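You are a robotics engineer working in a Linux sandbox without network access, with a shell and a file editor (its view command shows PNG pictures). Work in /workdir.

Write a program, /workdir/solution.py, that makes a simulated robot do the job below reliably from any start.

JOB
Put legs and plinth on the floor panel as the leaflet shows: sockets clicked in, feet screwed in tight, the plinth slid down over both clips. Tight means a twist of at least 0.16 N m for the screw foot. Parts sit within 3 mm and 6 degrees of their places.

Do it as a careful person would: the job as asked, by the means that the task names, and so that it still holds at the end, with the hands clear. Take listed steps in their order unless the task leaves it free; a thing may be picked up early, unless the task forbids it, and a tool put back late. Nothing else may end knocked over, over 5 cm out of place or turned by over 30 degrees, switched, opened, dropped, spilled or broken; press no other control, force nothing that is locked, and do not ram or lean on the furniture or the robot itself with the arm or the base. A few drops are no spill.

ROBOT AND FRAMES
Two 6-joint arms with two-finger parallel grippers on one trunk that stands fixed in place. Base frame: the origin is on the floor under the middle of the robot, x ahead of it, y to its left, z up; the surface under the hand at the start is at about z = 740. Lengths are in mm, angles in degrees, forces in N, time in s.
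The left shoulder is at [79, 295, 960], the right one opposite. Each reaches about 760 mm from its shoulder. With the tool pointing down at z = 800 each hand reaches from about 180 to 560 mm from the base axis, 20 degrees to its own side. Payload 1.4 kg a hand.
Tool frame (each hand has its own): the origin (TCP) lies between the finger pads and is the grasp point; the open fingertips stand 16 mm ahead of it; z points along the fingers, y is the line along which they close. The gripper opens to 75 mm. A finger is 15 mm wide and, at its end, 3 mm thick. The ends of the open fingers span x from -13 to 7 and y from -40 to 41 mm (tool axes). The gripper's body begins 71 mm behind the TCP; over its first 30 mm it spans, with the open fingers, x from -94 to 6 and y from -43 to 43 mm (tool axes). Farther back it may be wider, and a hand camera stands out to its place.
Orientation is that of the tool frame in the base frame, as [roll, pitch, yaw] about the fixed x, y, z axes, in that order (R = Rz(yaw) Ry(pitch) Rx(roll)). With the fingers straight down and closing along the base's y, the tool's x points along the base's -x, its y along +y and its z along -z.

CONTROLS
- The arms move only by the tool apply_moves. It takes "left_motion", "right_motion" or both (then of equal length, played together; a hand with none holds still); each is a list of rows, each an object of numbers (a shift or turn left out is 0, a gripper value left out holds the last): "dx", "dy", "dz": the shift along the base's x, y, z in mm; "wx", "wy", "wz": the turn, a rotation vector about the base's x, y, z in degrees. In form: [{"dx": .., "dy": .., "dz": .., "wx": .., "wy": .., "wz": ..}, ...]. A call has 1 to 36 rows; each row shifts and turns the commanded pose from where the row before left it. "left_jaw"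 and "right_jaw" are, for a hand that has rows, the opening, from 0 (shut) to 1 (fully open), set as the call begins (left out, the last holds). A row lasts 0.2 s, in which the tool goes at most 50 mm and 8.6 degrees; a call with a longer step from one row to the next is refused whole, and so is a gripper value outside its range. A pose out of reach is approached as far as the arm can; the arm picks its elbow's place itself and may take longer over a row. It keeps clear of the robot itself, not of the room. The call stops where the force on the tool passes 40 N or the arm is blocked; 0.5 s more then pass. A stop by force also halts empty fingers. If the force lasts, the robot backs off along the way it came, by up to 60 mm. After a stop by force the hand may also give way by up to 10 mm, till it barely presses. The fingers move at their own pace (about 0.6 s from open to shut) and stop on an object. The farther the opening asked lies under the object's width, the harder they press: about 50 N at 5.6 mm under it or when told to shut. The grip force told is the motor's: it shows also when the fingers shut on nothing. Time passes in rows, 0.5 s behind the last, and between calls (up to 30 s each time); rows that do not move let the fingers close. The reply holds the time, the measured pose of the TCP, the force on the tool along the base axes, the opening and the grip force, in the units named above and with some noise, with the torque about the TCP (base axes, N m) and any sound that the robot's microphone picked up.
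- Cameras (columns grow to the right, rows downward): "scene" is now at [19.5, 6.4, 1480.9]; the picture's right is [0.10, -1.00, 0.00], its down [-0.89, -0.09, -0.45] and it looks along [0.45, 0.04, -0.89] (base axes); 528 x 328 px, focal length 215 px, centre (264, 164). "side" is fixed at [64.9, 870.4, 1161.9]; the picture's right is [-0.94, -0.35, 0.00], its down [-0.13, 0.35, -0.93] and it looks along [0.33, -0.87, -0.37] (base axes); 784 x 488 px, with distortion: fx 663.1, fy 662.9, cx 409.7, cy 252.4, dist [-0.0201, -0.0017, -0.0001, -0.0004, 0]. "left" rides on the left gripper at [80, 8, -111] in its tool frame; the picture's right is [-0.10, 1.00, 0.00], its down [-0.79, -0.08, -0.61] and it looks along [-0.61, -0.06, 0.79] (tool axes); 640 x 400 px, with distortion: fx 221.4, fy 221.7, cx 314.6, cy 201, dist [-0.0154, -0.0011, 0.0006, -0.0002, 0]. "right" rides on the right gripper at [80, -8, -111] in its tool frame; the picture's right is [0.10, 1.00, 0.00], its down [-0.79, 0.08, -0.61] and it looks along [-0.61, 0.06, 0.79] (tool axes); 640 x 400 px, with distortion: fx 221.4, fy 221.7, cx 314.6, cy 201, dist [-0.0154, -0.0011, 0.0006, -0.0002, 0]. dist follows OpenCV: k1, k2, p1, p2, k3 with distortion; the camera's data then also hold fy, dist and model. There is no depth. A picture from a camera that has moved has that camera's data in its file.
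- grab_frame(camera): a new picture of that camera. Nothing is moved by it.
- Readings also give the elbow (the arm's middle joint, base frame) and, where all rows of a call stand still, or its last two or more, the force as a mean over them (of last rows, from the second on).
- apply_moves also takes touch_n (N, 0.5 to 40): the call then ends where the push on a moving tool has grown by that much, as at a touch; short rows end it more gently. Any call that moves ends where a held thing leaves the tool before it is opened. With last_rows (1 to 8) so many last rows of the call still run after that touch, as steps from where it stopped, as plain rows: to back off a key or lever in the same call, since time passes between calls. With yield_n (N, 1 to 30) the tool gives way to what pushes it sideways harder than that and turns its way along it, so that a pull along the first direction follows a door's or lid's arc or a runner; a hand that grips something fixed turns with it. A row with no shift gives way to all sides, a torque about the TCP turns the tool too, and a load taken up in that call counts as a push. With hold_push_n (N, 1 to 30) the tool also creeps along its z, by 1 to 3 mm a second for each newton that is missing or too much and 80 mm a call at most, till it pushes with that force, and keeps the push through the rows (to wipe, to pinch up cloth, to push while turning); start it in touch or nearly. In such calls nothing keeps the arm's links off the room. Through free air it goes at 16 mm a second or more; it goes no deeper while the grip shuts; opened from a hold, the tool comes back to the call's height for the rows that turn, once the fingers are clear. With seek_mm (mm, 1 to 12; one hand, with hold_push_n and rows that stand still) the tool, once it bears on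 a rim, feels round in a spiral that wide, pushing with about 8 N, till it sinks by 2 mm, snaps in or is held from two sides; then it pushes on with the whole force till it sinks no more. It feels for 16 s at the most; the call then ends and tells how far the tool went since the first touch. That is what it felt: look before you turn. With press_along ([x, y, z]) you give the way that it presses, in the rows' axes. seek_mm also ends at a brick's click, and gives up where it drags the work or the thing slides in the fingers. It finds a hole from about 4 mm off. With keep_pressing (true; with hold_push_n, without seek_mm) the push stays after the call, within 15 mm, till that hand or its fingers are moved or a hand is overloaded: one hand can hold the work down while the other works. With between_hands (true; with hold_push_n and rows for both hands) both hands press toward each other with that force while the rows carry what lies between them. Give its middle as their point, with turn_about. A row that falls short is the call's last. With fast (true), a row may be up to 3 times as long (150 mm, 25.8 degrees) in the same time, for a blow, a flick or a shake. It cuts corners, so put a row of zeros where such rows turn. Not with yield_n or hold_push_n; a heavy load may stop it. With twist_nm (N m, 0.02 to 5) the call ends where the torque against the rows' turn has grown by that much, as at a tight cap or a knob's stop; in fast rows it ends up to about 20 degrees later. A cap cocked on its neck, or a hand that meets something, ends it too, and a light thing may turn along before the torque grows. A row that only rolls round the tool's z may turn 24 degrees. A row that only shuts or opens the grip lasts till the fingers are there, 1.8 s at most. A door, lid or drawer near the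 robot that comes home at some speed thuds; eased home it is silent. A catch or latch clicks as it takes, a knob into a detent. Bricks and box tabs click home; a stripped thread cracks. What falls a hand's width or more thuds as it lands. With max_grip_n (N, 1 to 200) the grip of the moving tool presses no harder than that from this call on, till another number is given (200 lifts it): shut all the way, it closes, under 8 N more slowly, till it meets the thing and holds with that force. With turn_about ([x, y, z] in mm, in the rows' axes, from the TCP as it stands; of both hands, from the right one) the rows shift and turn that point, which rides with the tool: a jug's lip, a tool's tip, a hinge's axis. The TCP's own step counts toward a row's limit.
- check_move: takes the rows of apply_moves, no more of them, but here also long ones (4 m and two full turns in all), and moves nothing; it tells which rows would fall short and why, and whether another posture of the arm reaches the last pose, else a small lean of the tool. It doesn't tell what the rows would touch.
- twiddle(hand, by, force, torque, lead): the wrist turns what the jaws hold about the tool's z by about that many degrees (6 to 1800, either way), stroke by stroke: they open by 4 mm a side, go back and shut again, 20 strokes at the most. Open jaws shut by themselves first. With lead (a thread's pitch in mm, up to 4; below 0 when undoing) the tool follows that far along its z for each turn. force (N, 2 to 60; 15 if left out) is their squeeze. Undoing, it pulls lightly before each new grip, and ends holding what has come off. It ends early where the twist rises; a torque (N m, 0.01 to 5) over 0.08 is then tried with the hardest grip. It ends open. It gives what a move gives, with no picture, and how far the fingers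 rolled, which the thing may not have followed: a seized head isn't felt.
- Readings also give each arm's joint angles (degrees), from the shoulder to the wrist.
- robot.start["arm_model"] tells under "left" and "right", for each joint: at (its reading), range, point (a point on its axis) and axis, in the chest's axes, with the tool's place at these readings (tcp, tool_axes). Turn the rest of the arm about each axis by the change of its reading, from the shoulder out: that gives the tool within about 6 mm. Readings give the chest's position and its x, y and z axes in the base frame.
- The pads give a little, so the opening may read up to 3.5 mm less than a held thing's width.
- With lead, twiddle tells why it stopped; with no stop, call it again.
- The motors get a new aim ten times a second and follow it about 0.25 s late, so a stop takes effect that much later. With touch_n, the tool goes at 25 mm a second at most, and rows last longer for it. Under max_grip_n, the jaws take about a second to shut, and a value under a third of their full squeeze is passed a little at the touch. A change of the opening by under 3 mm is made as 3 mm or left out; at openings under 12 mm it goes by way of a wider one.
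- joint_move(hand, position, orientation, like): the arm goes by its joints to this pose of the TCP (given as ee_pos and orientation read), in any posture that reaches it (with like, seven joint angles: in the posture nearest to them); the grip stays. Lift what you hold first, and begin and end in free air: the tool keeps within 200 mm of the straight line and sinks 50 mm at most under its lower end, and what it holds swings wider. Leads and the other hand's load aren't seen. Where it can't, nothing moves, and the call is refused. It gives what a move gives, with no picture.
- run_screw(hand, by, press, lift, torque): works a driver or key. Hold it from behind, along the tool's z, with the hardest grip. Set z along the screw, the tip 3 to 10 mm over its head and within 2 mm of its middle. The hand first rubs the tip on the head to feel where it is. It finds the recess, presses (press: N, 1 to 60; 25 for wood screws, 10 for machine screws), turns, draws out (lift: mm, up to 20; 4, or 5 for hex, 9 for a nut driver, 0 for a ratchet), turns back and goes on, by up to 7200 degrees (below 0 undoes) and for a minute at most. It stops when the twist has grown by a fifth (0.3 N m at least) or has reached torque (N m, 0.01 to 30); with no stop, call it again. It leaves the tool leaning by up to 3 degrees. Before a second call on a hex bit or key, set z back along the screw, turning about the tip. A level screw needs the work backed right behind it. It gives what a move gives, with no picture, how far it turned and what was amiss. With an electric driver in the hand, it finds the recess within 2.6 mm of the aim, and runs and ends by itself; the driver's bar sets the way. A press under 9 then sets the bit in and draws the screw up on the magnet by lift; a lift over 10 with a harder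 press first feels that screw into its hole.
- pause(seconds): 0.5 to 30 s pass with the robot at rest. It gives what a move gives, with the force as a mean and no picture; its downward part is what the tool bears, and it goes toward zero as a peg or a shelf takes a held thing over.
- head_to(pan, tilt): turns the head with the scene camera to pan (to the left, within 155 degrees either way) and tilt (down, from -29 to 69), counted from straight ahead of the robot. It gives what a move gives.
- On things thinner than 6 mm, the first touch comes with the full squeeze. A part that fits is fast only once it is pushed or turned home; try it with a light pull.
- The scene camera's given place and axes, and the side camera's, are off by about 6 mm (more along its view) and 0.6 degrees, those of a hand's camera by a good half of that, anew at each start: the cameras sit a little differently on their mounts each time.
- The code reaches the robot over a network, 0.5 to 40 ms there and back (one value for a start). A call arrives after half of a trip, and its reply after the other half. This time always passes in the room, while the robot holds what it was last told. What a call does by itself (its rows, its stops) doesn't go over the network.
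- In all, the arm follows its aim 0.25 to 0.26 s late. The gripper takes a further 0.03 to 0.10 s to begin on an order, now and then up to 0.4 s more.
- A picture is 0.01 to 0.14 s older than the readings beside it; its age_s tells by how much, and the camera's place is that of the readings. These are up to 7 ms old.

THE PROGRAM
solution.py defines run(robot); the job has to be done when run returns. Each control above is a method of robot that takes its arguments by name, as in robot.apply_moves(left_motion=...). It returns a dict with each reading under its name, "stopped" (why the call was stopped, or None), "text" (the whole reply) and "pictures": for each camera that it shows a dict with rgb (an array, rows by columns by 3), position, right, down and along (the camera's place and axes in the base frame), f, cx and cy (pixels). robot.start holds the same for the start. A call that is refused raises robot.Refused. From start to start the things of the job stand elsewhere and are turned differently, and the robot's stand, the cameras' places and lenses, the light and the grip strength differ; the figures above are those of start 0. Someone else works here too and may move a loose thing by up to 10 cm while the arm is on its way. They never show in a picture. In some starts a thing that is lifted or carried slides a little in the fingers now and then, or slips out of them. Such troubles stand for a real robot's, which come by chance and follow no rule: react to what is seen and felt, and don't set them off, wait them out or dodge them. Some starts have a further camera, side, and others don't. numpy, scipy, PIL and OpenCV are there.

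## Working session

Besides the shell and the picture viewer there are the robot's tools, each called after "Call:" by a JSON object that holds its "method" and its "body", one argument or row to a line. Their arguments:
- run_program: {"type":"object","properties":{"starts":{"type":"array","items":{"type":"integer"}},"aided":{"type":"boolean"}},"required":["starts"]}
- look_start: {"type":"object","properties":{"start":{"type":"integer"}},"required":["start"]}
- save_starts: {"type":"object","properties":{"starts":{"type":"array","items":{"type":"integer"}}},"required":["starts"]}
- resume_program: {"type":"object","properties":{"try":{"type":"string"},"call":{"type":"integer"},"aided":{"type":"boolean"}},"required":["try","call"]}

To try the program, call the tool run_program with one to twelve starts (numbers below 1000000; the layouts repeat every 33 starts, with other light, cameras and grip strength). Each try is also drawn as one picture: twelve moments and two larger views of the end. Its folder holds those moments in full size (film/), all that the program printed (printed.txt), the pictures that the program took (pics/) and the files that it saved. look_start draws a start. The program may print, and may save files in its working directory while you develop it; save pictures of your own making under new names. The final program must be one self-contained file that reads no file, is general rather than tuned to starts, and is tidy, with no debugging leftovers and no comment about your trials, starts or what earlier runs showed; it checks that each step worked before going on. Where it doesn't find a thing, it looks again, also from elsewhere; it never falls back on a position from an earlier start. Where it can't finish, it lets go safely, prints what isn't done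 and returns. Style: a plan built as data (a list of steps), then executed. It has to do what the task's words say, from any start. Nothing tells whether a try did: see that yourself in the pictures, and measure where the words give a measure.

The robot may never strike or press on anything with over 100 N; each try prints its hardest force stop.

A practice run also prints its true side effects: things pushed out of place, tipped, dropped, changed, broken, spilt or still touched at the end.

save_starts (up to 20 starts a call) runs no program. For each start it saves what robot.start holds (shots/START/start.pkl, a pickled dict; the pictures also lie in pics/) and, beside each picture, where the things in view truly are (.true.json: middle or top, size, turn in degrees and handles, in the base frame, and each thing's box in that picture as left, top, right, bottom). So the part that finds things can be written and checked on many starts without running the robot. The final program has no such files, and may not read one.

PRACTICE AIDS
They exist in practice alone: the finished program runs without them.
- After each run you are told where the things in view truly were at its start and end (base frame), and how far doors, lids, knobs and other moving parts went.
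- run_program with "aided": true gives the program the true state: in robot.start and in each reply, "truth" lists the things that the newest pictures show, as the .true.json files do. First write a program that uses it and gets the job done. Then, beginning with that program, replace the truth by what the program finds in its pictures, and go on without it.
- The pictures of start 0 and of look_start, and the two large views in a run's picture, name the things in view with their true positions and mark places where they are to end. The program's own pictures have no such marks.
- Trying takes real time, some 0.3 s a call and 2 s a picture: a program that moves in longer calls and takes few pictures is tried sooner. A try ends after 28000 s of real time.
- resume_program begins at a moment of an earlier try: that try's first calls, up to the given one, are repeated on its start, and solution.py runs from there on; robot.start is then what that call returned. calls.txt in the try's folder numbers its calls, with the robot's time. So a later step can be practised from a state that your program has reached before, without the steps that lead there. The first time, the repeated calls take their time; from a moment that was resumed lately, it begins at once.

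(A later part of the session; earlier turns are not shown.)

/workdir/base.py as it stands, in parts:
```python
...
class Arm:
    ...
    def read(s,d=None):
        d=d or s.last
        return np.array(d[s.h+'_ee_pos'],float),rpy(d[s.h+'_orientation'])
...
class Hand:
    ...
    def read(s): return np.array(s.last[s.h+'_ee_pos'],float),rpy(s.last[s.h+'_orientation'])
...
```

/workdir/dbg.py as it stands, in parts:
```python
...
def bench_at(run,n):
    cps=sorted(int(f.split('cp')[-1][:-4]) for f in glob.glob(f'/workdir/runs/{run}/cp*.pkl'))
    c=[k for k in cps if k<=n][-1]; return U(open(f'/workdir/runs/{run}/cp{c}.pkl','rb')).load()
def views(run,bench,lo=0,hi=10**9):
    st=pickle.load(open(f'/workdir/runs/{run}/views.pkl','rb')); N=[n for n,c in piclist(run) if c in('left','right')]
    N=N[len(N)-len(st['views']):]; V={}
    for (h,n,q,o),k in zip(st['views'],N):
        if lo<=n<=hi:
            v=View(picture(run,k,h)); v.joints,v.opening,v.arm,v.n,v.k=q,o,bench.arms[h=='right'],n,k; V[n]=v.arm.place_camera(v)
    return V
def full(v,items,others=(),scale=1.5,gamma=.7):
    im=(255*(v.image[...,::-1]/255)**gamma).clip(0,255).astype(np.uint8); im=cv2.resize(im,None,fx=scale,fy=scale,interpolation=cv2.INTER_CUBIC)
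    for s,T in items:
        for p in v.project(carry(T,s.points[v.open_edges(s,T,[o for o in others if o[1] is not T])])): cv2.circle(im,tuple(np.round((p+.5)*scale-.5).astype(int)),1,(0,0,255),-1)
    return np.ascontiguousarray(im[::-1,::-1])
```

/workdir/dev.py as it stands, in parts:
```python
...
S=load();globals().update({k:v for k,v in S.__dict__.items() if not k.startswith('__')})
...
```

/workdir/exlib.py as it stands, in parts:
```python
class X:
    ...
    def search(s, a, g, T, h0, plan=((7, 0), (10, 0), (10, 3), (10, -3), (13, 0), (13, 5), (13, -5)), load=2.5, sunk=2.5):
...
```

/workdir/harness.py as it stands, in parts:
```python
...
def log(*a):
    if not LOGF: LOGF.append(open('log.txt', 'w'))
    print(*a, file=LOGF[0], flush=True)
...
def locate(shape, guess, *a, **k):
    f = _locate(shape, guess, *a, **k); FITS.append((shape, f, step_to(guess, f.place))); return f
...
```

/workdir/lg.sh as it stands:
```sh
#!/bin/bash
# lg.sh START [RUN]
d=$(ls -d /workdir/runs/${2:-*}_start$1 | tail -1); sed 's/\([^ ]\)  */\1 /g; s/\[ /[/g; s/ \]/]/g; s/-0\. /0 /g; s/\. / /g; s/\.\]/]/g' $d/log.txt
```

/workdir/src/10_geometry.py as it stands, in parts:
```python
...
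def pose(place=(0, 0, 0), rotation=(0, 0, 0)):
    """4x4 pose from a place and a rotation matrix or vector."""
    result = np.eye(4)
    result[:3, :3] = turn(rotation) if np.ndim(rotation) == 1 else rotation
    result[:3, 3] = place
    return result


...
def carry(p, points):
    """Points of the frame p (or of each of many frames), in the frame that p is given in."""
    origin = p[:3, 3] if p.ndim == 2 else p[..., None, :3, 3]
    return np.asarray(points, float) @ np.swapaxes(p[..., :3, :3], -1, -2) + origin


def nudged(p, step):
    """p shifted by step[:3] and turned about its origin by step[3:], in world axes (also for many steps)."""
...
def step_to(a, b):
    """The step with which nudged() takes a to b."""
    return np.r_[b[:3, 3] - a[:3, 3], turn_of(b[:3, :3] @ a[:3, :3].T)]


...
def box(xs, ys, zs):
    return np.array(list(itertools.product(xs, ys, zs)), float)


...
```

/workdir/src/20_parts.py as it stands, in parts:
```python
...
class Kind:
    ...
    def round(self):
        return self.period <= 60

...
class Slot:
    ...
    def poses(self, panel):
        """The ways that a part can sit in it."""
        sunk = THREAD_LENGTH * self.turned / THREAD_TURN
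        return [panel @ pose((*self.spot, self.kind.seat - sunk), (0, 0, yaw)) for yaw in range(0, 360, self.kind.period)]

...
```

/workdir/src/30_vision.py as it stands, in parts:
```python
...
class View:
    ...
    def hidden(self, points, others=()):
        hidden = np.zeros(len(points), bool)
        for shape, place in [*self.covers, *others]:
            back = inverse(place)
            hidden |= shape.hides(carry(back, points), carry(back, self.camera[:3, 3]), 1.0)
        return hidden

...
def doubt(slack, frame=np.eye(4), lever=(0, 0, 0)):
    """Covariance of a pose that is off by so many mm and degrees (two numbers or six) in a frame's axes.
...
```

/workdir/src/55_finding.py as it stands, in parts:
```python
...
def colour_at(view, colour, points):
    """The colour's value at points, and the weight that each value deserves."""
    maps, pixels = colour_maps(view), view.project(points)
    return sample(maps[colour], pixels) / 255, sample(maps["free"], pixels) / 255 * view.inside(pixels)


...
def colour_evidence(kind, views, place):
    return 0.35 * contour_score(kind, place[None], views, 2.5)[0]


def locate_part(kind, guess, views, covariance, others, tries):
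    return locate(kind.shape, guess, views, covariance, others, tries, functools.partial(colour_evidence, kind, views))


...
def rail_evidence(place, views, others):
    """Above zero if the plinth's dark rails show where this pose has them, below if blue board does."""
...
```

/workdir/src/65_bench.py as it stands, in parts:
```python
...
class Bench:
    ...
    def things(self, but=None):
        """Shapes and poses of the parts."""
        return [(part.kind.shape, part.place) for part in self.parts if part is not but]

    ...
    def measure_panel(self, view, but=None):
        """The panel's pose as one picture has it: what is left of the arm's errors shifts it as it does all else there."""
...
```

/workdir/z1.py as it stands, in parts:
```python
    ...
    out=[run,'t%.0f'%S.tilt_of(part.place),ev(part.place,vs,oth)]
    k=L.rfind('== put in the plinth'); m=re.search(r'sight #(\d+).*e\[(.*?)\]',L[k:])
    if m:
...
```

View /tmp/a.png

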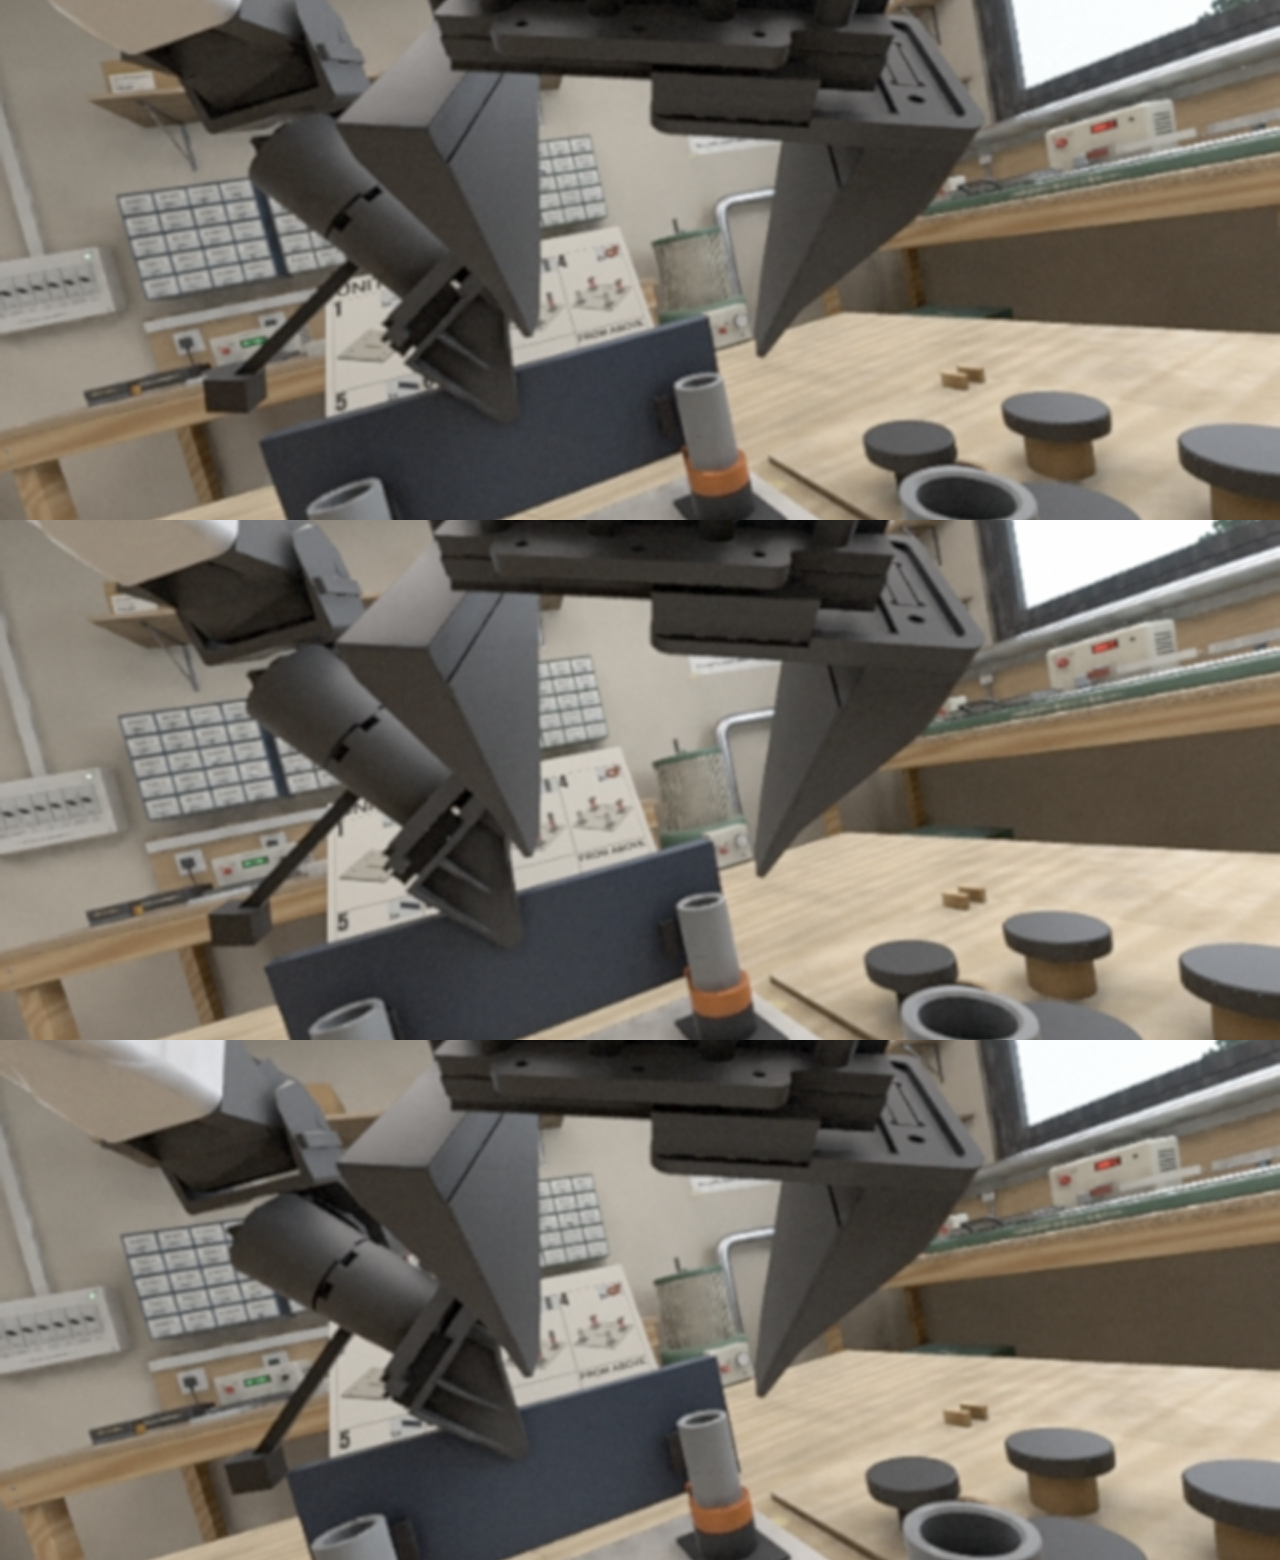

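```bash
cd /workdir && cat > z7.py <<'EOF'
from dbg import *
run='054_start28'
b=bench_at(run,454); V=views(run,b,495,640)
part=[p for p in b.loose if p.kind is S.PLINTHS][0]; oth=b.things(part)
ims=[]
for k,e in ((498,[20.4,-0.2,49.4,0.3,1,0.3]),(503,[15.1,0.6,27.3,-0.1,-0.4,0.2]),(626,[12.6,-1,25.7,-0.2,0.1,-0.5])):
    v=V[k]; seat=b.plinth_slot.poses(b.measure_panel(v,part))[0]; T=S.nudged(seat,np.array(e))
    for dx in range(-24,25,6):
        f=S.locate_part(S.PLINTHS,T@S.pose((dx,0,0)),[v],S.doubt((3,3,3,1,2,1),T),oth,15)
        print(k,dx,round(f.support,2),round(f.seen),S.step_to(seat,f.place).round(1),round(S.colour_evidence(S.PLINTHS,[v],f.place),3),round(S.rail_evidence(f.place,[v],oth),2))
    ims.append(full(v,[(S.PLINTH,T)],oth,scale=2)[330:720])
cv2.imwrite('/tmp/a.png',np.concatenate(ims))
EOF
python3 z7.py; ./lg.sh 28 054 | grep -n "sight #499" -B4 | cut -c1-250
```

```text
498 -24 0.44 282 [19.3 21.6 49.9  0.3  1.7  0.4] 0.076 0.18
498 -18 0.44 280 [19.4 16.4 49.9  0.3  1.6  0.5] 0.086 0.17
498 -12 0.48 279 [20.1  8.6 49.6  0.2  1.7  0.3] 0.071 0.55
498 -6 0.48 280 [19.9  6.2 49.6  0.3  1.2  0.5] 0.074 0.49
498 0 0.51 275 [20.3 -0.3 49.5  0.3  1.4  0.4] 0.077 0.58
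498 6 0.52 275 [20.2 -0.7 49.5  0.3  1.5  0.7] 0.079 0.58
498 12 0.45 276 [ 20.2 -10.9  49.4   0.3   1.6   0.6] 0.081 0.14
498 18 0.44 274 [ 20.3 -19.3  49.4   0.4   1.7   0.7] 0.075 0.19
498 24 0.44 274 [ 20.4 -24.2  49.3   0.4   1.7   0.8] 0.09 0.08
503 -24 0.46 257 [15.4 22.9 27.  -0.2 -0.9 -0.1] 0.077 0.17
503 -18 0.54 251 [14.7  7.6 27.3 -0.2 -1.9 -0.2] 0.082 0.39
503 -12 0.56 251 [14.7  7.3 27.3 -0.2 -1.7  0. ] 0.083 0.39
503 -6 0.6 243 [12.2  5.8 28.2 -0.2 -3.3 -0.1] 0.066 0.39
503 0 0.6 243 [12.   5.5 28.3 -0.2 -3.3  0.1] 0.063 0.39
503 6 0.48 246 [15.7 -2.5 26.9 -0.2 -0.6  0.2] 0.085 0.32
503 12 0.49 250 [ 15.3 -12.3  27.1  -0.2  -1.1  -0.1] 0.08 -0.13
503 18 0.47 243 [ 15.3 -15.6  27.1  -0.2  -1.1  -0.1] 0.075 -0.13
503 24 0.45 248 [ 15.3 -22.3  27.1  -0.2  -1.1  -0.1] 0.087 0.01
626 -24 0.4 256 [15.4 25.5 24.6  0.   0.6 -0.3] 0.083 0.17
626 -18 0.41 242 [15.2 16.6 24.6  0.   0.5 -0.3] 0.075 0.17
626 -12 0.43 250 [14.5  7.1 24.8 -0.1  0.1 -0.4] 0.08 0.34
626 -6 0.54 250 [12.4 -1.  25.7 -0.2  0.1 -0.7] 0.056 0.52
626 0 0.54 244 [12.7 -1.2 25.6 -0.1 -0.1 -0.4] 0.059 0.52
626 6 0.52 239 [15.  -3.  24.6 -0.1  0.5 -0.4] 0.078 0.52
626 12 0.51 238 [16.  -4.6 24.2  0.1  1.1  0.2] 0.078 0.52
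626 18 0.42 241 [ 14.5 -19.7  24.8  -0.2   0.4  -0.7] 0.066 0.17
626 24 0.41 247 [ 14.7 -22.4  24.7  -0.1   0.4  -0.5] 0.077 0.17
14- confirm #487 True plinth<[399.7 -9.4 760.3] y0 t5> 0.89/144[1 -7 -3 -4 -1 0] 0.89/144[0 0 0 0 0 0] TRUE d[5 0 2] y-180 t0
15- take #491 o15.7 e[-0.9 2.6 -1.2 0.7 0.1 0.3] tool [-4 -35 2] (6s)
16- lift_off #493 0.87/85[0 -3 -1 -2 0 0] TRUE d[5 2 0] y-180 t4 (7s)
17- plan_move #493 Move(4.1 left w16 at goal [-25 -30 -88] <[530.2 5 758] y-90 t0> last)
18: sight #499 0.16/248[0 0 -2 0 0 0] 0.15/240[1 -2 5 -2 0 0] 0.12/226[0 -1 -3 0 0 0] P0.61/497[1 0 1 0 0 1] e[20.4 -0.2 49.4 0.3 1 0.3] F[-1.2 -0.3 -3.7]
```

View /tmp/a.png

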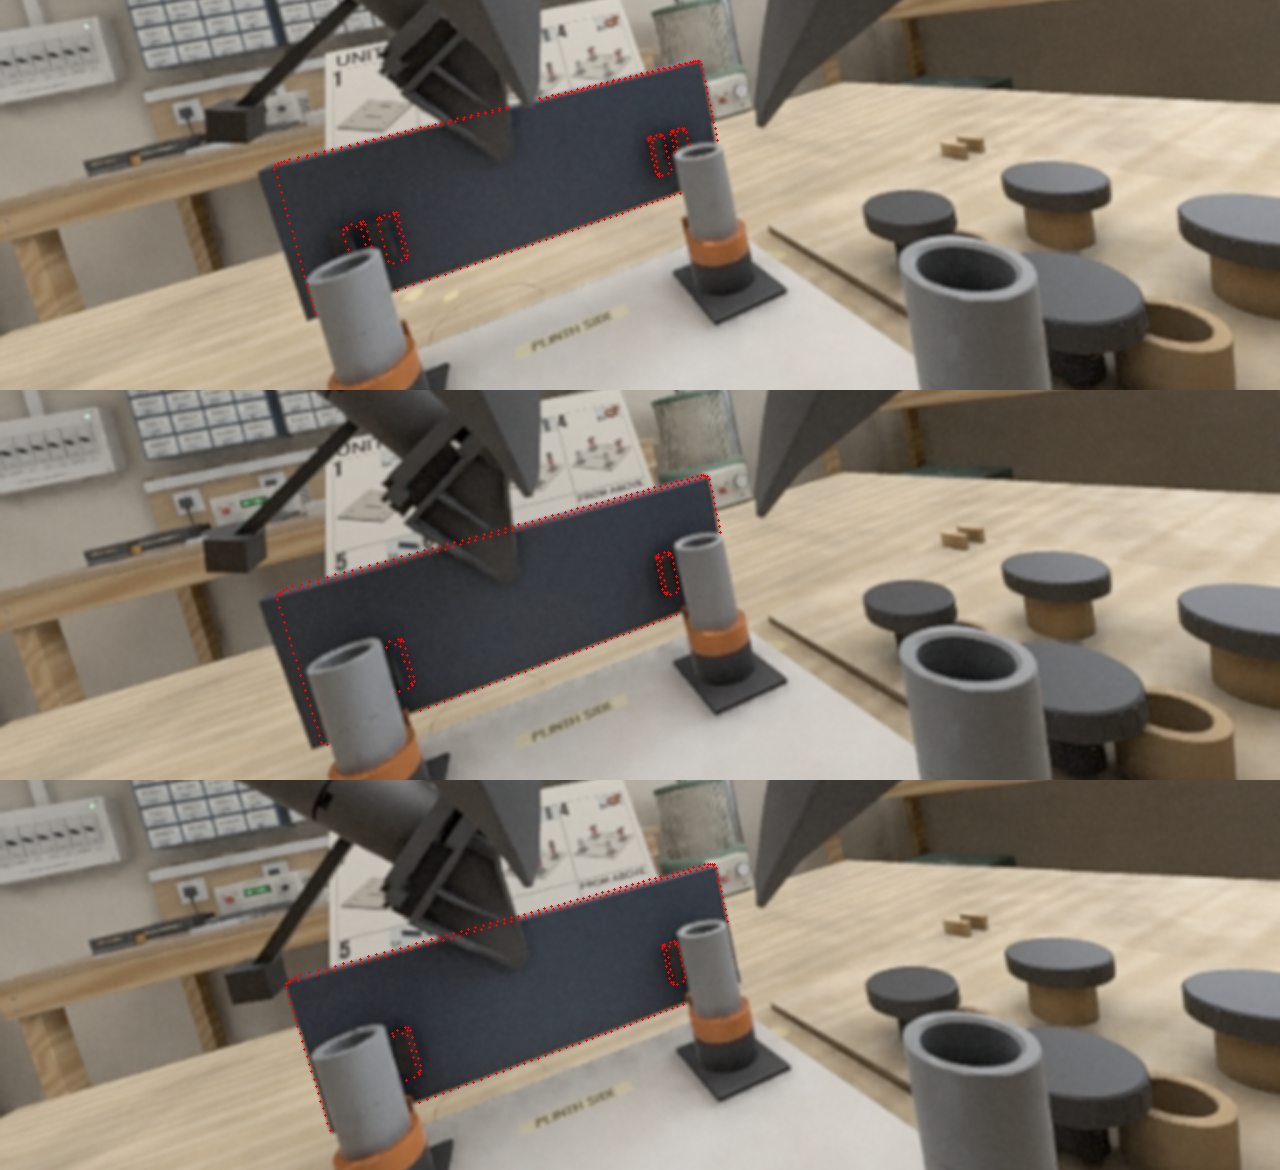

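```bash
cd /workdir && cat src/30_vision.py | sed -n 60,158p; cat > z7.py <<'EOF'
from dbg import *
run='054_start28'
b=bench_at(run,454); V=views(run,b,495,640)
part=[p for p in b.loose if p.kind is S.PLINTHS][0]; oth=b.things(part)
ims=[]
for k,e in ((496,[20.4,-0.2,49.4,0.3,1,0.3]),(498,[20.4,-0.2,49.4,0.3,1,0.3]),(503,[15.1,0.6,27.3,-0.1,-0.4,0.2]),(520,[14,0.6,27.2,0.1,-0.4,0]),(626,[12.6,-1,25.7,-0.2,0.1,-0.5])):
    v=V[k]; seat=b.plinth_slot.poses(b.measure_panel(v,part))[0]; T=S.nudged(seat,np.array(e))
    fs=[S.locate_part(S.PLINTHS,T@S.pose((dx,dy,0)),[v],S.doubt((8,8,8,3,3,3),T),oth,40) for dx in (-8,0,8) for dy in (0,-10)]
    fs.sort(key=lambda f:-f.support)
    for f in fs[:2]: print(k,round(f.support,2),round(f.seen),S.step_to(seat,f.place).round(1))
    if k in (498,503,626): ims.append(full(v,[(S.PLINTH,fs[0].place)],oth,scale=2)[330:720])
cv2.imwrite('/tmp/a.png',np.concatenate(ims))
EOF
python3 z7.py
```

```text
        pixels = self.project(points)
        along = self.project(points + shape.tangents[chosen] @ place[:3, :3].T) - pixels
        weights = np.minimum(1, np.linalg.norm(along, axis=1) * shape.lengths[chosen] / 3)
        along = unit(along)
        across = along[:, ::-1] * (1, -1)
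        offsets = np.arange(-reach - 1, reach + 1.1, 0.5)
        grid = (pixels + shift)[:, None] + offsets[:, None] * across[:, None]
        profile = sum(sample(self.image, grid + s * along[:, None]) for s in (-1.5, 0, 1.5)) / 3
        slope = np.linalg.norm(profile[:, 2:] - profile[:, :-2], axis=2)
        level = np.minimum(profile[:, 2:-2].mean(2), 110)
        slope, left, right, offsets = slope[:, 1:-1], slope[:, :-2], slope[:, 2:], offsets[2:-2]
        strength = slope ** 2 / (slope ** 2 + (3 + 0.06 * level) ** 2)
        strength *= (slope >= left) & (slope > right)
        best = (np.arange(len(points)), (strength * np.exp(-0.7 * (offsets / reach) ** 2)).argmax(1))
        bend = np.maximum(2 * slope[best] - left[best] - right[best], 1e-3)
        found = offsets[best[1]] + np.clip(0.25 * (right[best] - left[best]) / bend, -0.25, 0.25)
        push = np.stack([((self.project(points + axis) - pixels) * across).sum(1) for axis in np.eye(3)], 1)
        jacobian = np.c_[push, np.radians(np.cross(points - place[:3, 3], push))]
        return found, strength[best], jacobian, across, weights


@dataclass
class Fit:
    """support: the share of the edges in view that are matched; seen: how many these are."""

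    place: np.ndarray
    support: float
    information: np.ndarray
    seen: float

    def evidence(self, usual):
        """The support, where edges that are hidden, of the usual amount, count as chance matches."""
        return CHANCE_SUPPORT + (self.support - CHANCE_SUPPORT) * min(self.seen / usual, 1.3)


def doubt(slack, frame=np.eye(4), lever=(0, 0, 0)):
    """Covariance of a pose that is off by so many mm and degrees (two numbers or six) in a frame's axes.

    lever: from the point that it turns about to its origin."""
    axes = np.kron(np.eye(2), frame[:3, :3])
    axes[:3, 3:] = np.radians(np.cross(frame[:3, :3].T, lever)).T
    return axes * np.repeat(slack, 6 // len(slack)) ** 2.0 @ axes.T


def fit_edges(shape, start, views, slack=(10, 10), reaches=(6, 5, 4, 3, 2, 2), others=(), anchor=None, edges=None):
    """Move a shape till its edges lie on those in the pictures.

    slack: how far it is likely to lie from anchor or start (see doubt), or a covariance."""
    anchor = start if anchor is None else anchor
    prior = np.eye(6 + 2 * len(views)) / (VIEW_SLACK if len(views) > 1 else 0.01) ** 2
    prior[:6, :6] = np.linalg.inv(slack if np.ndim(slack) == 2 else doubt(slack))
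    place, shifts = start, np.zeros((len(views), 2))
    for index, reach in enumerate(reaches):
        if index % 3 == 0:
            shown = edges or [view.open_edges(shape, place, others) for view in views]
        matches = [view.match_edges(shape, place, some, reach, shift)
                   for view, some, shift in zip(views, shown, shifts) if len(some)]
        if not matches:
            return Fit(start, 0.0, np.zeros((6, 6)), 0.0)
        found, strength, jacobian, across, weights = (np.concatenate(m) for m in zip(*matches))
        owners = np.repeat(np.eye(len(views)), [len(some) for some in shown], axis=0)
        jacobian = np.c_[jacobian, (owners[..., None] * across[:, None]).reshape(len(found), -1)]
        step, pull = np.zeros(len(prior)), prior @ np.r_[step_to(place, anchor), -shifts.ravel()]
        for scale in (0.5, 0.3, 0.2):
            miss = (found - jacobian @ step) / (scale * reach)
            trust = weights * strength / (1 + miss ** 2) ** 1.5
            information = jacobian.T * trust @ jacobian
            step = np.linalg.solve(information + prior, jacobian.T @ (trust * found) + pull)
        place, shifts = nudged(place, step[:6]), shifts + step[6:].reshape(-1, 2)
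    support = weights @ (strength * np.exp(-((found - jacobian @ step) / 0.8) ** 2)) / weights.sum()
    return Fit(place, support, information[:6, :6], weights.sum())


def locate(shape, guess, views, covariance, others=(), tries=30, liking=lambda place: 0):
    """The best of many fits that start from all about a guess. liking: what else speaks for a pose."""
    weight = np.linalg.inv(covariance)
    edges = [view.open_edges(shape, guess, others) for view in views]
    steps = np.random.default_rng(0).multivariate_normal(np.zeros(6), covariance, tries)
    fits = [fit_edges(shape, start, views, covariance, (5, 4, 3, 2), anchor=guess, edges=edges)
            for start in [guess, *nudged(guess, steps)]]
    usual = max(fits[0].seen, 30)

    def merit(fit):
        step = step_to(guess, fit.place)
        return fit.evidence(usual) - 0.004 * step @ weight @ step + liking(fit.place)

    fits = sorted(fits, key=merit)[-3:]
    return max((fit_edges(shape, f.place, views, covariance, (3, 2, 2, 2), others, guess) for f in fits), key=merit)


def scatter_search(score, start, covariance, count=400, rounds=4, keep=5):
    """Poses about start that score best, by ever narrower random draws about the best so far."""
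    random = np.random.default_rng(0)
    steps = np.zeros((1, 6))
    for level in range(rounds):
        draws = random.multivariate_normal(np.zeros(6), covariance * 0.25 ** level, count)
        steps = np.r_[steps, steps[np.arange(count) % len(steps)] + draws]
        steps = steps[np.argsort(-score(nudged(start, steps)))[:max(keep, count // 12 // 2 ** level)]]
    return nudged(start, steps[:keep])
496 0.53 275 [19.  -1.  49.9  0.3  3.2  0.6]
496 0.52 273 [19.2 -1.1 49.9  0.3  3.2  0.7]
498 0.53 275 [18.9 -0.7 49.9  0.2  3.3  0.4]
498 0.53 274 [18.9 -0.8 49.9  0.2  3.3  0.3]
503 0.67 243 [12.2  5.6 28.4 -0.2 -4.5 -0.2]
503 0.66 243 [12.3  5.6 28.4 -0.2 -4.6 -0.2]
520 0.66 237 [11.1  5.2 28.4 -0.1 -4.7 -0.6]
520 0.66 237 [11.2  5.2 28.4 -0.1 -4.7 -0.6]
626 0.55 236 [13.4 -6.1 25.4  0.3  6.2  0.8]
626 0.55 250 [11.1 -1.2 26.4 -0.5  1.2 -0.9]
```

View /tmp/a.png

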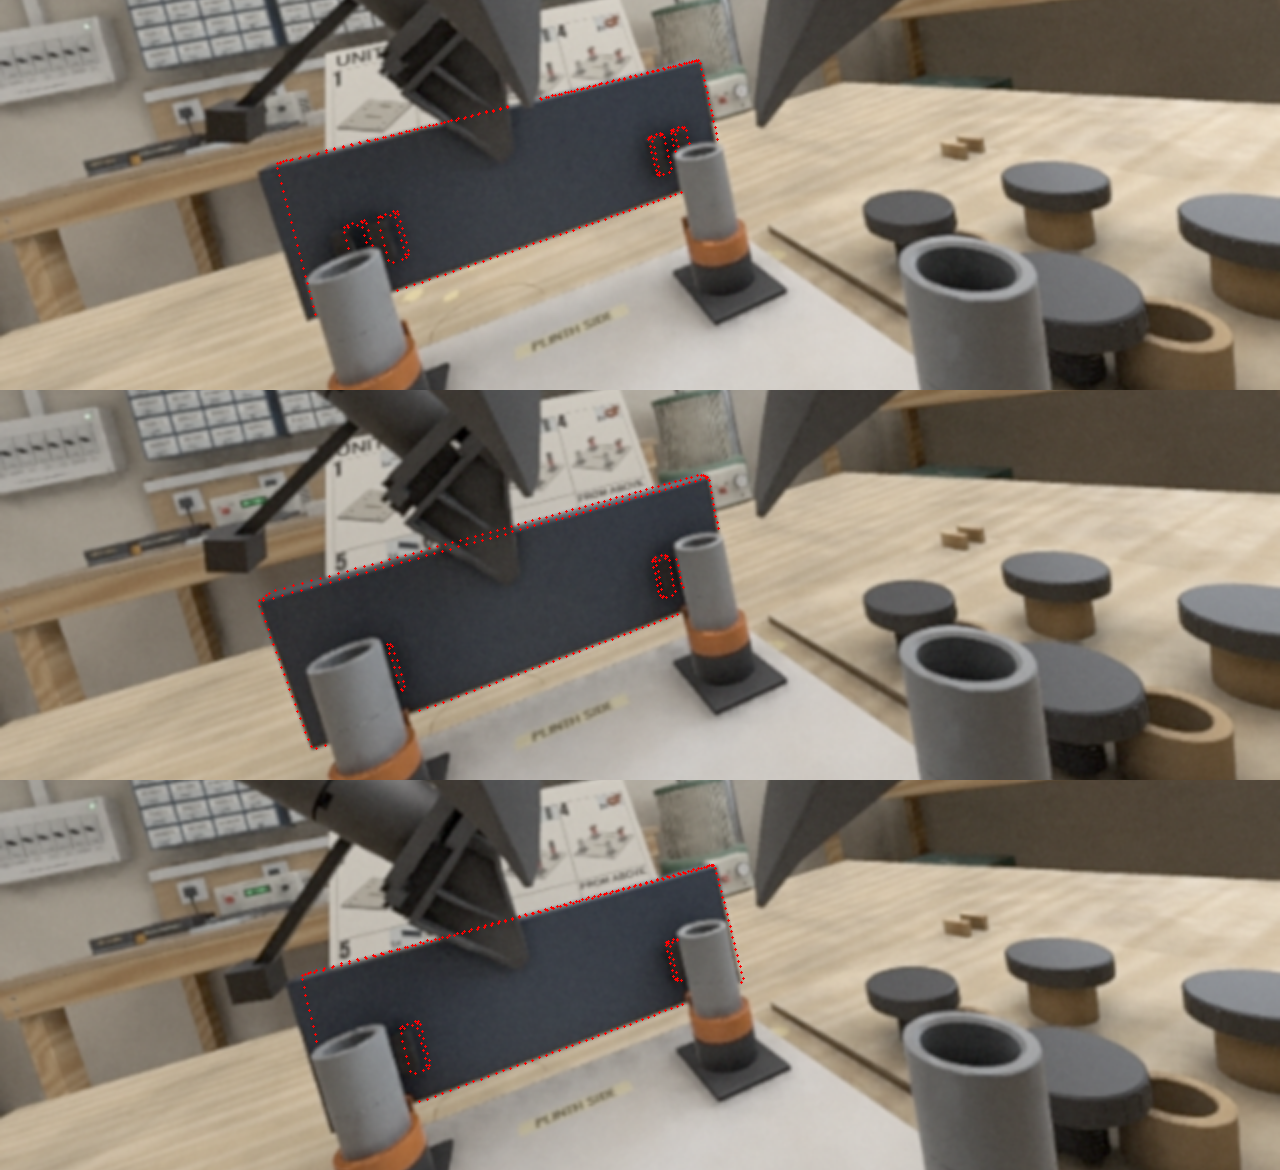

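```bash
cd /workdir && cat > z8.py <<'EOF'
import glob,re
for d in sorted(glob.glob('runs/04[2-9]_start*')+glob.glob('runs/05*_start*')):
    try: L=open(d+'/log.txt').read()
    except: continue
    for blk in L.split('== ')[1:]:
        if blk.startswith('put in the plinth'):
            out=[]
            for l in blk.split('\n'):
                l=l.strip(); m=re.search(r'#(\d+).* e\[(.*?)\]',l)
                if l.startswith('sight'): out.append('s%s(%s)'%(m.group(1),m.group(2)))
                if l.startswith('stir'): out.append('.')
                if l.startswith('work_down'): out.append('W%s(%s)'%(l.split()[2][0],' '.join(m.group(2).split()[:3])))
            if out: print(d[5:],''.join(out)[:420])
EOF
python3 z8.py
```

```text
042_start1 s535(12.4  6.1 50.3  0.2  0.2 -0.1)s540(13.5  4.2 26.  -0.1  0.1  0.1)WT(-3.3 -0.9 0.9)s549(-2.4 -0.9  1.4  0.4 -0.1 -0.3)s552(-1.5 -1.3  1.1  0.3  0.1 -0.2)s555(-1.1 -1.3  1.   0.2  0.3 -0.2)s558(-0.7 -1.1  0.6  0.2  0.6 -0.3)
042_start43 s499( -3.3 -12.1  49.3   0.9   0.6  -0.2)s504(  1.2 -14.8  26.6  -0.3  -0.3   0.2)WT(-1.9 3.3 0.5)s512( 0.1  1.8 -0.8 -0.1 -0.  -0.1)s515(-0.1  1.6 -0.9  0.1 -0.   0. )s518(-0.1  1.4 -0.7  0.3 -0.   0. )
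042_start50 s609(12.7 -5.8 47.4 -0.1  0.3 -0.3)s614(13.3 -2.9 22.1 -0.5  0.2 -0.1)WT(-1.5 -2. -0.8)s624(-1.4 -0.8 -0.7 -0.4  0.2  0.1)s627(-1.1 -0.4 -0.4 -0.5  0.5  0.1)
042_start7 s468(19.1 -4.1 51.2  0.7 -0.2 -0.4)s472(13.9 -3.2 24.4 -0.5 -0.2 -0.3)WT(-1.7 -2.3 -3.3)s481(-0.  -1.4 -2.2 -0.3  0.2 -0.3)
049_start44 s1052(13.4  1.1 48.7  0.7  0.3 -1.3)s1057(16.5 -0.7 30.3 -0.1 -0.5  0.1).WT(-1.2 1.1 2.3)s1068( 1.8 -0.  -2.3 -0.2 -0.  -0.3)s1071( 1.7 -0.1 -2.1 -0.3 -0.4 -0.3)s1074( 1.7 -0.1 -2.  -0.3 -0.7 -0.4)s1077( 1.7 -0.1 -2.  -0.3 -1.1 -0.4)
050_start12 s536(14.3 -0.9 48.5 -0.  -0.1 -0.5)s541(15.3 -0.8 26.5 -0.2 -0.2 -0.1).WT(0.2 0.5 -0.3)s553(-0.1 -0.8 -1.2 -0.1 -0.1 -0.2)
050_start14 s604(14.5 -0.8 48.2 -0.5  0.4 -0.3)s607(14.9 -1.  27.8 -0.5  0.3 -0.4)WT(-3.4 -0.3 -0.7)s616(-1.6 -1.2 -1.4 -0.2  0.3 -0.3)s619(-0.5 -0.6 -1.3 -0.1  0.4 -0.2)
050_start16 s468(12.1 -1.3 48.3 -0.2  0.2 -0.9)s473(17.1  1.3 33.6  0.2 -0.6 -0. )WT(-2.7 0.3 -0.7)s482(-1.4 -0.5 -1.2 -0.2  0.3 -0. )s485(-1.3 -0.5 -1.3 -0.3  0.4 -0.1)
050_start18 s603(10.9 -4.3 43.1  0.4  1.4 -0.3)s607(14.4  1.  25.6  0.3  0.1  0.1).WT(-2.4 -0.5 -1.8)s617(-2.1  1.7 -0.7  0.2 -0.  -0.4)s620(-1.1  1.9 -0.1  0.4  0.2 -0.1)s623(0.1 1.2 0.1 0.4 0.2 0. )
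050_start3 s595( 8.   1.2 36.2  0.9  1.3 -0.5)s600(12.6  1.7 27.   0.   0.3 -0.1)WT(-3.9 -0.7 -0.9)s609(-1.  -0.2 -1.3  0.1  0.   0.1)
050_start4 s740(11.8  0.4 48.3  0.2 -0.4 -0.7)s745(13.2  0.6 26.9 -0.2 -0.1 -0.2).WT(-5.1 1.3 -3.8)s755(-1.3 -0.  -0.9 -0.2  0.6  0.1)
050_start53 s481(11.4  5.  41.8  0.1  0.3  0.3)s486(13.3  1.2 29.3 -0.2 -0.1  0. )WT(-3.4 1.2 -0.1)s495(-1.3  0.9 -0.8 -0.   0.1  0.2)s498(-0.3  0.8 -1.  -0.  -0.   0.1)
053_start21 s564(14.3  6.8 44.6  0.8  0.3  0.4)s568(17.6  2.2 23.3  0.1 -0.2 -0.2).WT(2.1 1.7 -3.)s579( 0.9  2.2 -1.3  0.5 -0.2 -0. )s582( 0.4  1.5 -1.3  0.6 -0.3 -0.1)s585( 0.3  0.2 -0.5  0.9 -0.5 -0. )
053_start25 s576(12.7  1.9 43.3  0.5  1.1  0.1)s581(15.3  0.1 27.7  0.1 -0.2  0.2)WT(-3.6 0.7 0.6)s591(-1.3  1.9 -1.1  0.1  0.5  0.1)s594( 2.2  1.3 -2.2  0.1 -0.   0.1)s597( 1.9  0.4 -2.3  0.1 -0.2  0.2)s600( 2.1  0.4 -2.4  0.  -0.6  0.1)
053_start26 s390( 7.4 -8.6 46.4 -0.2  0.2 -0.6)s394( 8.9 -5.4 -1.4 -0.1  1.7 -0.3)WT(4.8 6.6 -7.5)s400(15.2  8.5 -1.3 -0.  -2.2  1.5)s403(15.   8.3 -1.2  0.1 -3.1  1.7)s406(15.5  8.3 -1.4  0.1 -4.   1.7)s409(13.9  6.8 -1.4  0.1 -4.9  2. ).s414(13.6 -1.2 16.6 -1.3 -0.2 -0. )s417(13.1  0.7 -1.  -0.  -0.1  0.1).......WT(-4.7 2.1 2.5)s433(-0.1  5.1  8.9  3.3  0.3 -0.6)s436( 0.8  5.3  8.7  3.7  0.1 -0.6)s439( 0.9  2.7  8.6  3.7 -0.2 
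053_start26 s580(12.3 -0.3 48.2 -0.3 -0.2  0. )s585(12.8  1.7 22.   0.2 -0.   0.2).WT(-1.6 -1.3 -1.8)s596(-0.5 -0.4 -1.4  0.  -0.1 -0.1)
053_start27 s531(13.7 -3.3 50.5  0.3  0.4 -0. )s536(14.2 -2.7 25.8 -0.1  0.  -0.1).WT(-1.6 2. -1.1)s548(-0.9  1.2 -0.6 -0.3  0.2  0. )
053_start28 s503( 7.7 -8.8 34.9 -0.5  1.7 -0.5)s508(13.4 -2.7 24.  -0.4 -0.  -0.3)WT(-8.5 -1.8 -1.5)s517( 1.   4.  -1.6  0.2  0.5  0.6)s520( 1.3  3.6 -1.8  0.1  0.2  0.7)s523( 0.9  3.3 -1.7  0.2 -0.3  1. )s526( 0.9  0.2 -1.9  0.2 -0.4  1. )
053_start29 s476(11.5  1.7 45.7 -0.1  0.2 -0.1)s481(14.7 -1.5 30.  -0.  -0.3  0.3)WT(-3.3 0.9 -0.8)s490(-0.7 -0.4 -1.  -0.2 -0.1  0.1)
054_start28 s499(20.4 -0.2 49.4  0.3  1.   0.3)s504(15.1  0.6 27.3 -0.1 -0.4  0.2).....WF(-1.2 -0.1 7.4).s518(16.2 -0.2 58.2  0.7 -0.6  0.4)s521(14.   0.6 27.2  0.1 -0.4 -0. ).....WF(-0.1 -1.5 8.9).s537(15.1  0.5 54.9  0.9 -0.2  0.4)s542(13.   0.5 24.2 -0.1  0.   0.1)....
054_start28 s623(13.2  5.2 40.8  2.3  0.7  0.7)s627(12.6 -1.  25.7 -0.2  0.1 -0.5)WT(-3.4 -0. -1.5)s635(-0.9  1.2 -1.1  0.   0.1 -0.2)
055_start22 s593(18.5 -2.4 48.8  0.5 -0.9  0.3)s598(10.3 -3.1 19.5 -0.1  0.4 -0.4)WT(-0.6 -0.7 0.2)s606(-0.4 -0.2 -2.   0.  -0.2  0.3)
```

```bash
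cd /workdir && cat > z9.py <<'EOF'
from dbg import *
import re,functools
def end_evidence(place, views, others):
    total, weight = 0.0, 4.0
    marks = S.carry(place, S.box((-152, -146, 146, 152), (0, S.BOARD), range(10, 91, 10))).reshape(4, 2, -1, 3)
    for view in views:
        blue, free = S.colour_at(view, "blue", marks)
        free = free * ~view.hidden(marks.reshape(-1, 3), others).reshape(free.shape)
        blue, free = blue.min(1), free.min(1)
        free = np.minimum(free[[0, 3]], free[[1, 2]])
        total, weight = total + (free * (blue[[1, 2]] - blue[[0, 3]])).sum(), weight + free.sum()
    return total / weight
cases=[]
for d in sorted(glob.glob('runs/05[0345]*_start*')):
    run=d.split('/')[1]; L=open(d+'/log.txt').read()
    k=L.find('== put in the plinth') if run.startswith('054') else L.rfind('== put in the plinth')
    ms=list(re.finditer(r'sight #(\d+).*e\[(.*?)\]',L[k:]))[:2]
    if k<0 or not ms or run=='053_start28' or not os.path.exists(d+'/views.pkl'): continue
    for m in ms[1:]:
        n=int(m.group(1)); b=bench_at(run,n); part=[p for p in b.loose if p.kind is S.PLINTHS][0]; oth=b.things(part)
        v=list(views(run,b,n-1,n).values())[-1]; seat=b.plinth_slot.poses(b.measure_panel(v,part))[0]
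        T=S.nudged(seat,np.array(m.group(2).split(),float)); cases.append((run,v,seat,T,oth))
rng=np.random.default_rng(0)
for run,v,seat,T,oth in cases:
    out=[run[4:],'ends %.2f'%end_evidence(T,[v],oth)]
    errs=rng.normal(0,(4,3,3,2,1.5,0.7),(4,6))
    for name,slack,w in (('old',(3,3,3,1,1,2),0),('new',(4,4,4,2,2,1.5),0.15),('new2',(4,4,4,2,2,1.5),0.3)):
        res=[]
        for e in errs:
            g=T@S.pose((0,8,80))@S.pose(e[:3],e[3:])@S.pose((0,-8,-80))
            cov=S.doubt(slack,g,g[:3,:3]@(0,-8,-80))
            f=S.locate(S.PLINTH,g,[v],cov,oth,35,lambda p:S.colour_evidence(S.PLINTHS,[v],p)+w*end_evidence(p,[v],oth))
            r=S.step_to(T,f.place); res.append(np.r_[r[:3]@T[:3,:3],r[3:]@T[:3,:3],end_evidence(f.place,[v],oth)])
        res=np.array(res); out+=[name,'x',res[:,0].round().astype(int),'rx',res[:,3].round().astype(int),'%.2f'%res[:,6].mean()]
    print(*out,flush=True)
EOF
time python3 z9.py
```

```text
start12 ends 0.32 old x [ 0  0 -2  0] rx [ 0 -2 -1  2] 0.32 new x [ 0  0 -1  0] rx [ 0 -1 -1  0] 0.33 new2 x [ 0  0 -1  0] rx [ 0 -1 -1  0] 0.33
start14 ends 0.45 old x [0 0 0 1] rx [-1  1  2  0] 0.44 new x [0 0 0 0] rx [0 1 1 0] 0.45 new2 x [0 0 0 0] rx [0 1 1 0] 0.45
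start16 ends 0.53 old x [ 0 -1  0  0] rx [-2  1  0 -4] 0.54 new x [0 0 0 0] rx [ 0  1  0 -1] 0.54 new2 x [0 0 0 0] rx [ 0  1  0 -1] 0.54
start18 ends 0.56 old x [0 0 0 0] rx [-2 -2  2 -2] 0.55 new x [0 0 0 0] rx [-2 -2  1 -2] 0.55 new2 x [0 0 0 0] rx [-2 -2  1 -1] 0.55
start3 ends 0.70 old x [0 0 0 0] rx [-2 -2  0  1] 0.70 new x [0 0 0 0] rx [-2 -1 -1  0] 0.71 new2 x [0 0 0 0] rx [-2 -1 -1  0] 0.71
start4 ends 0.54 old x [-1 -1  0 -1] rx [-3 -2  2  1] 0.54 new x [-1 -1  0 -1] rx [-1  0  1  1] 0.54 new2 x [-1 -1  0 -1] rx [-1  0  1  1] 0.54
start53 ends 0.46 old x [ 0 -1  5  0] rx [ 0 -1 -4  0] 0.41 new x [ 0 -1 -1 -1] rx [ 0 -1 -2  0] 0.56 new2 x [ 0 -1 -1 -1] rx [ 0 -1 -2  0] 0.56
start21 ends 0.40 old x [ 1  1  1 -2] rx [ 1  2  1 -1] 0.38 new x [ 1  1  1 -1] rx [ 1  1  1 -1] 0.37 new2 x [ 1  1  1 -1] rx [ 1  1  1 -1] 0.37
start25 ends 0.33 old x [ 1 -1  1 -1] rx [ 3 -2 -2  1] 0.37 new x [ 0 -2  1 -2] rx [ 3  0 -2  1] 0.40 new2 x [ 0 -2  1 -2] rx [ 3  0 -2  1] 0.40
start26 ends 0.53 old x [ 0  0  1 -1] rx [ 4  2 -3 -2] 0.45 new x [0 0 1 0] rx [3 2 1 2] 0.46 new2 x [0 0 1 0] rx [3 2 1 2] 0.46
start27 ends 0.35 old x [ 1 -1  1 -1] rx [ 0 -2  2 -1] 0.39 new x [ 1 -1  1 -1] rx [ 0 -2  1 -1] 0.38 new2 x [ 1 -1  1 -1] rx [ 0 -2  1 -1] 0.38
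start29 ends 0.50 old x [0 9 0 0] rx [ 0 -3  2  0] 0.38 new x [0 5 0 0] rx [-1 -3  1  0] 0.43 new2 x [0 5 0 0] rx [-1 -3  1  0] 0.43
start28 ends 0.10 old x [ 2 -7  3 -5] rx [-3  1 -8  3] 0.27 new x [-5 -5  3 -5] rx [ 3  4 -8  4] 0.29 new2 x [-5 -5  3 -5] rx [ 3  4 -8  4] 0.29
start22 ends 0.49 old x [0 0 0 0] rx [ 1  0 -1  0] 0.47 new x [0 0 0 0] rx [1 1 1 1] 0.46 new2 x [0 0 0 0] rx [1 1 1 1] 0.46
real	1m8.791s
user	1m6.486s
sys	0m0.179s
```

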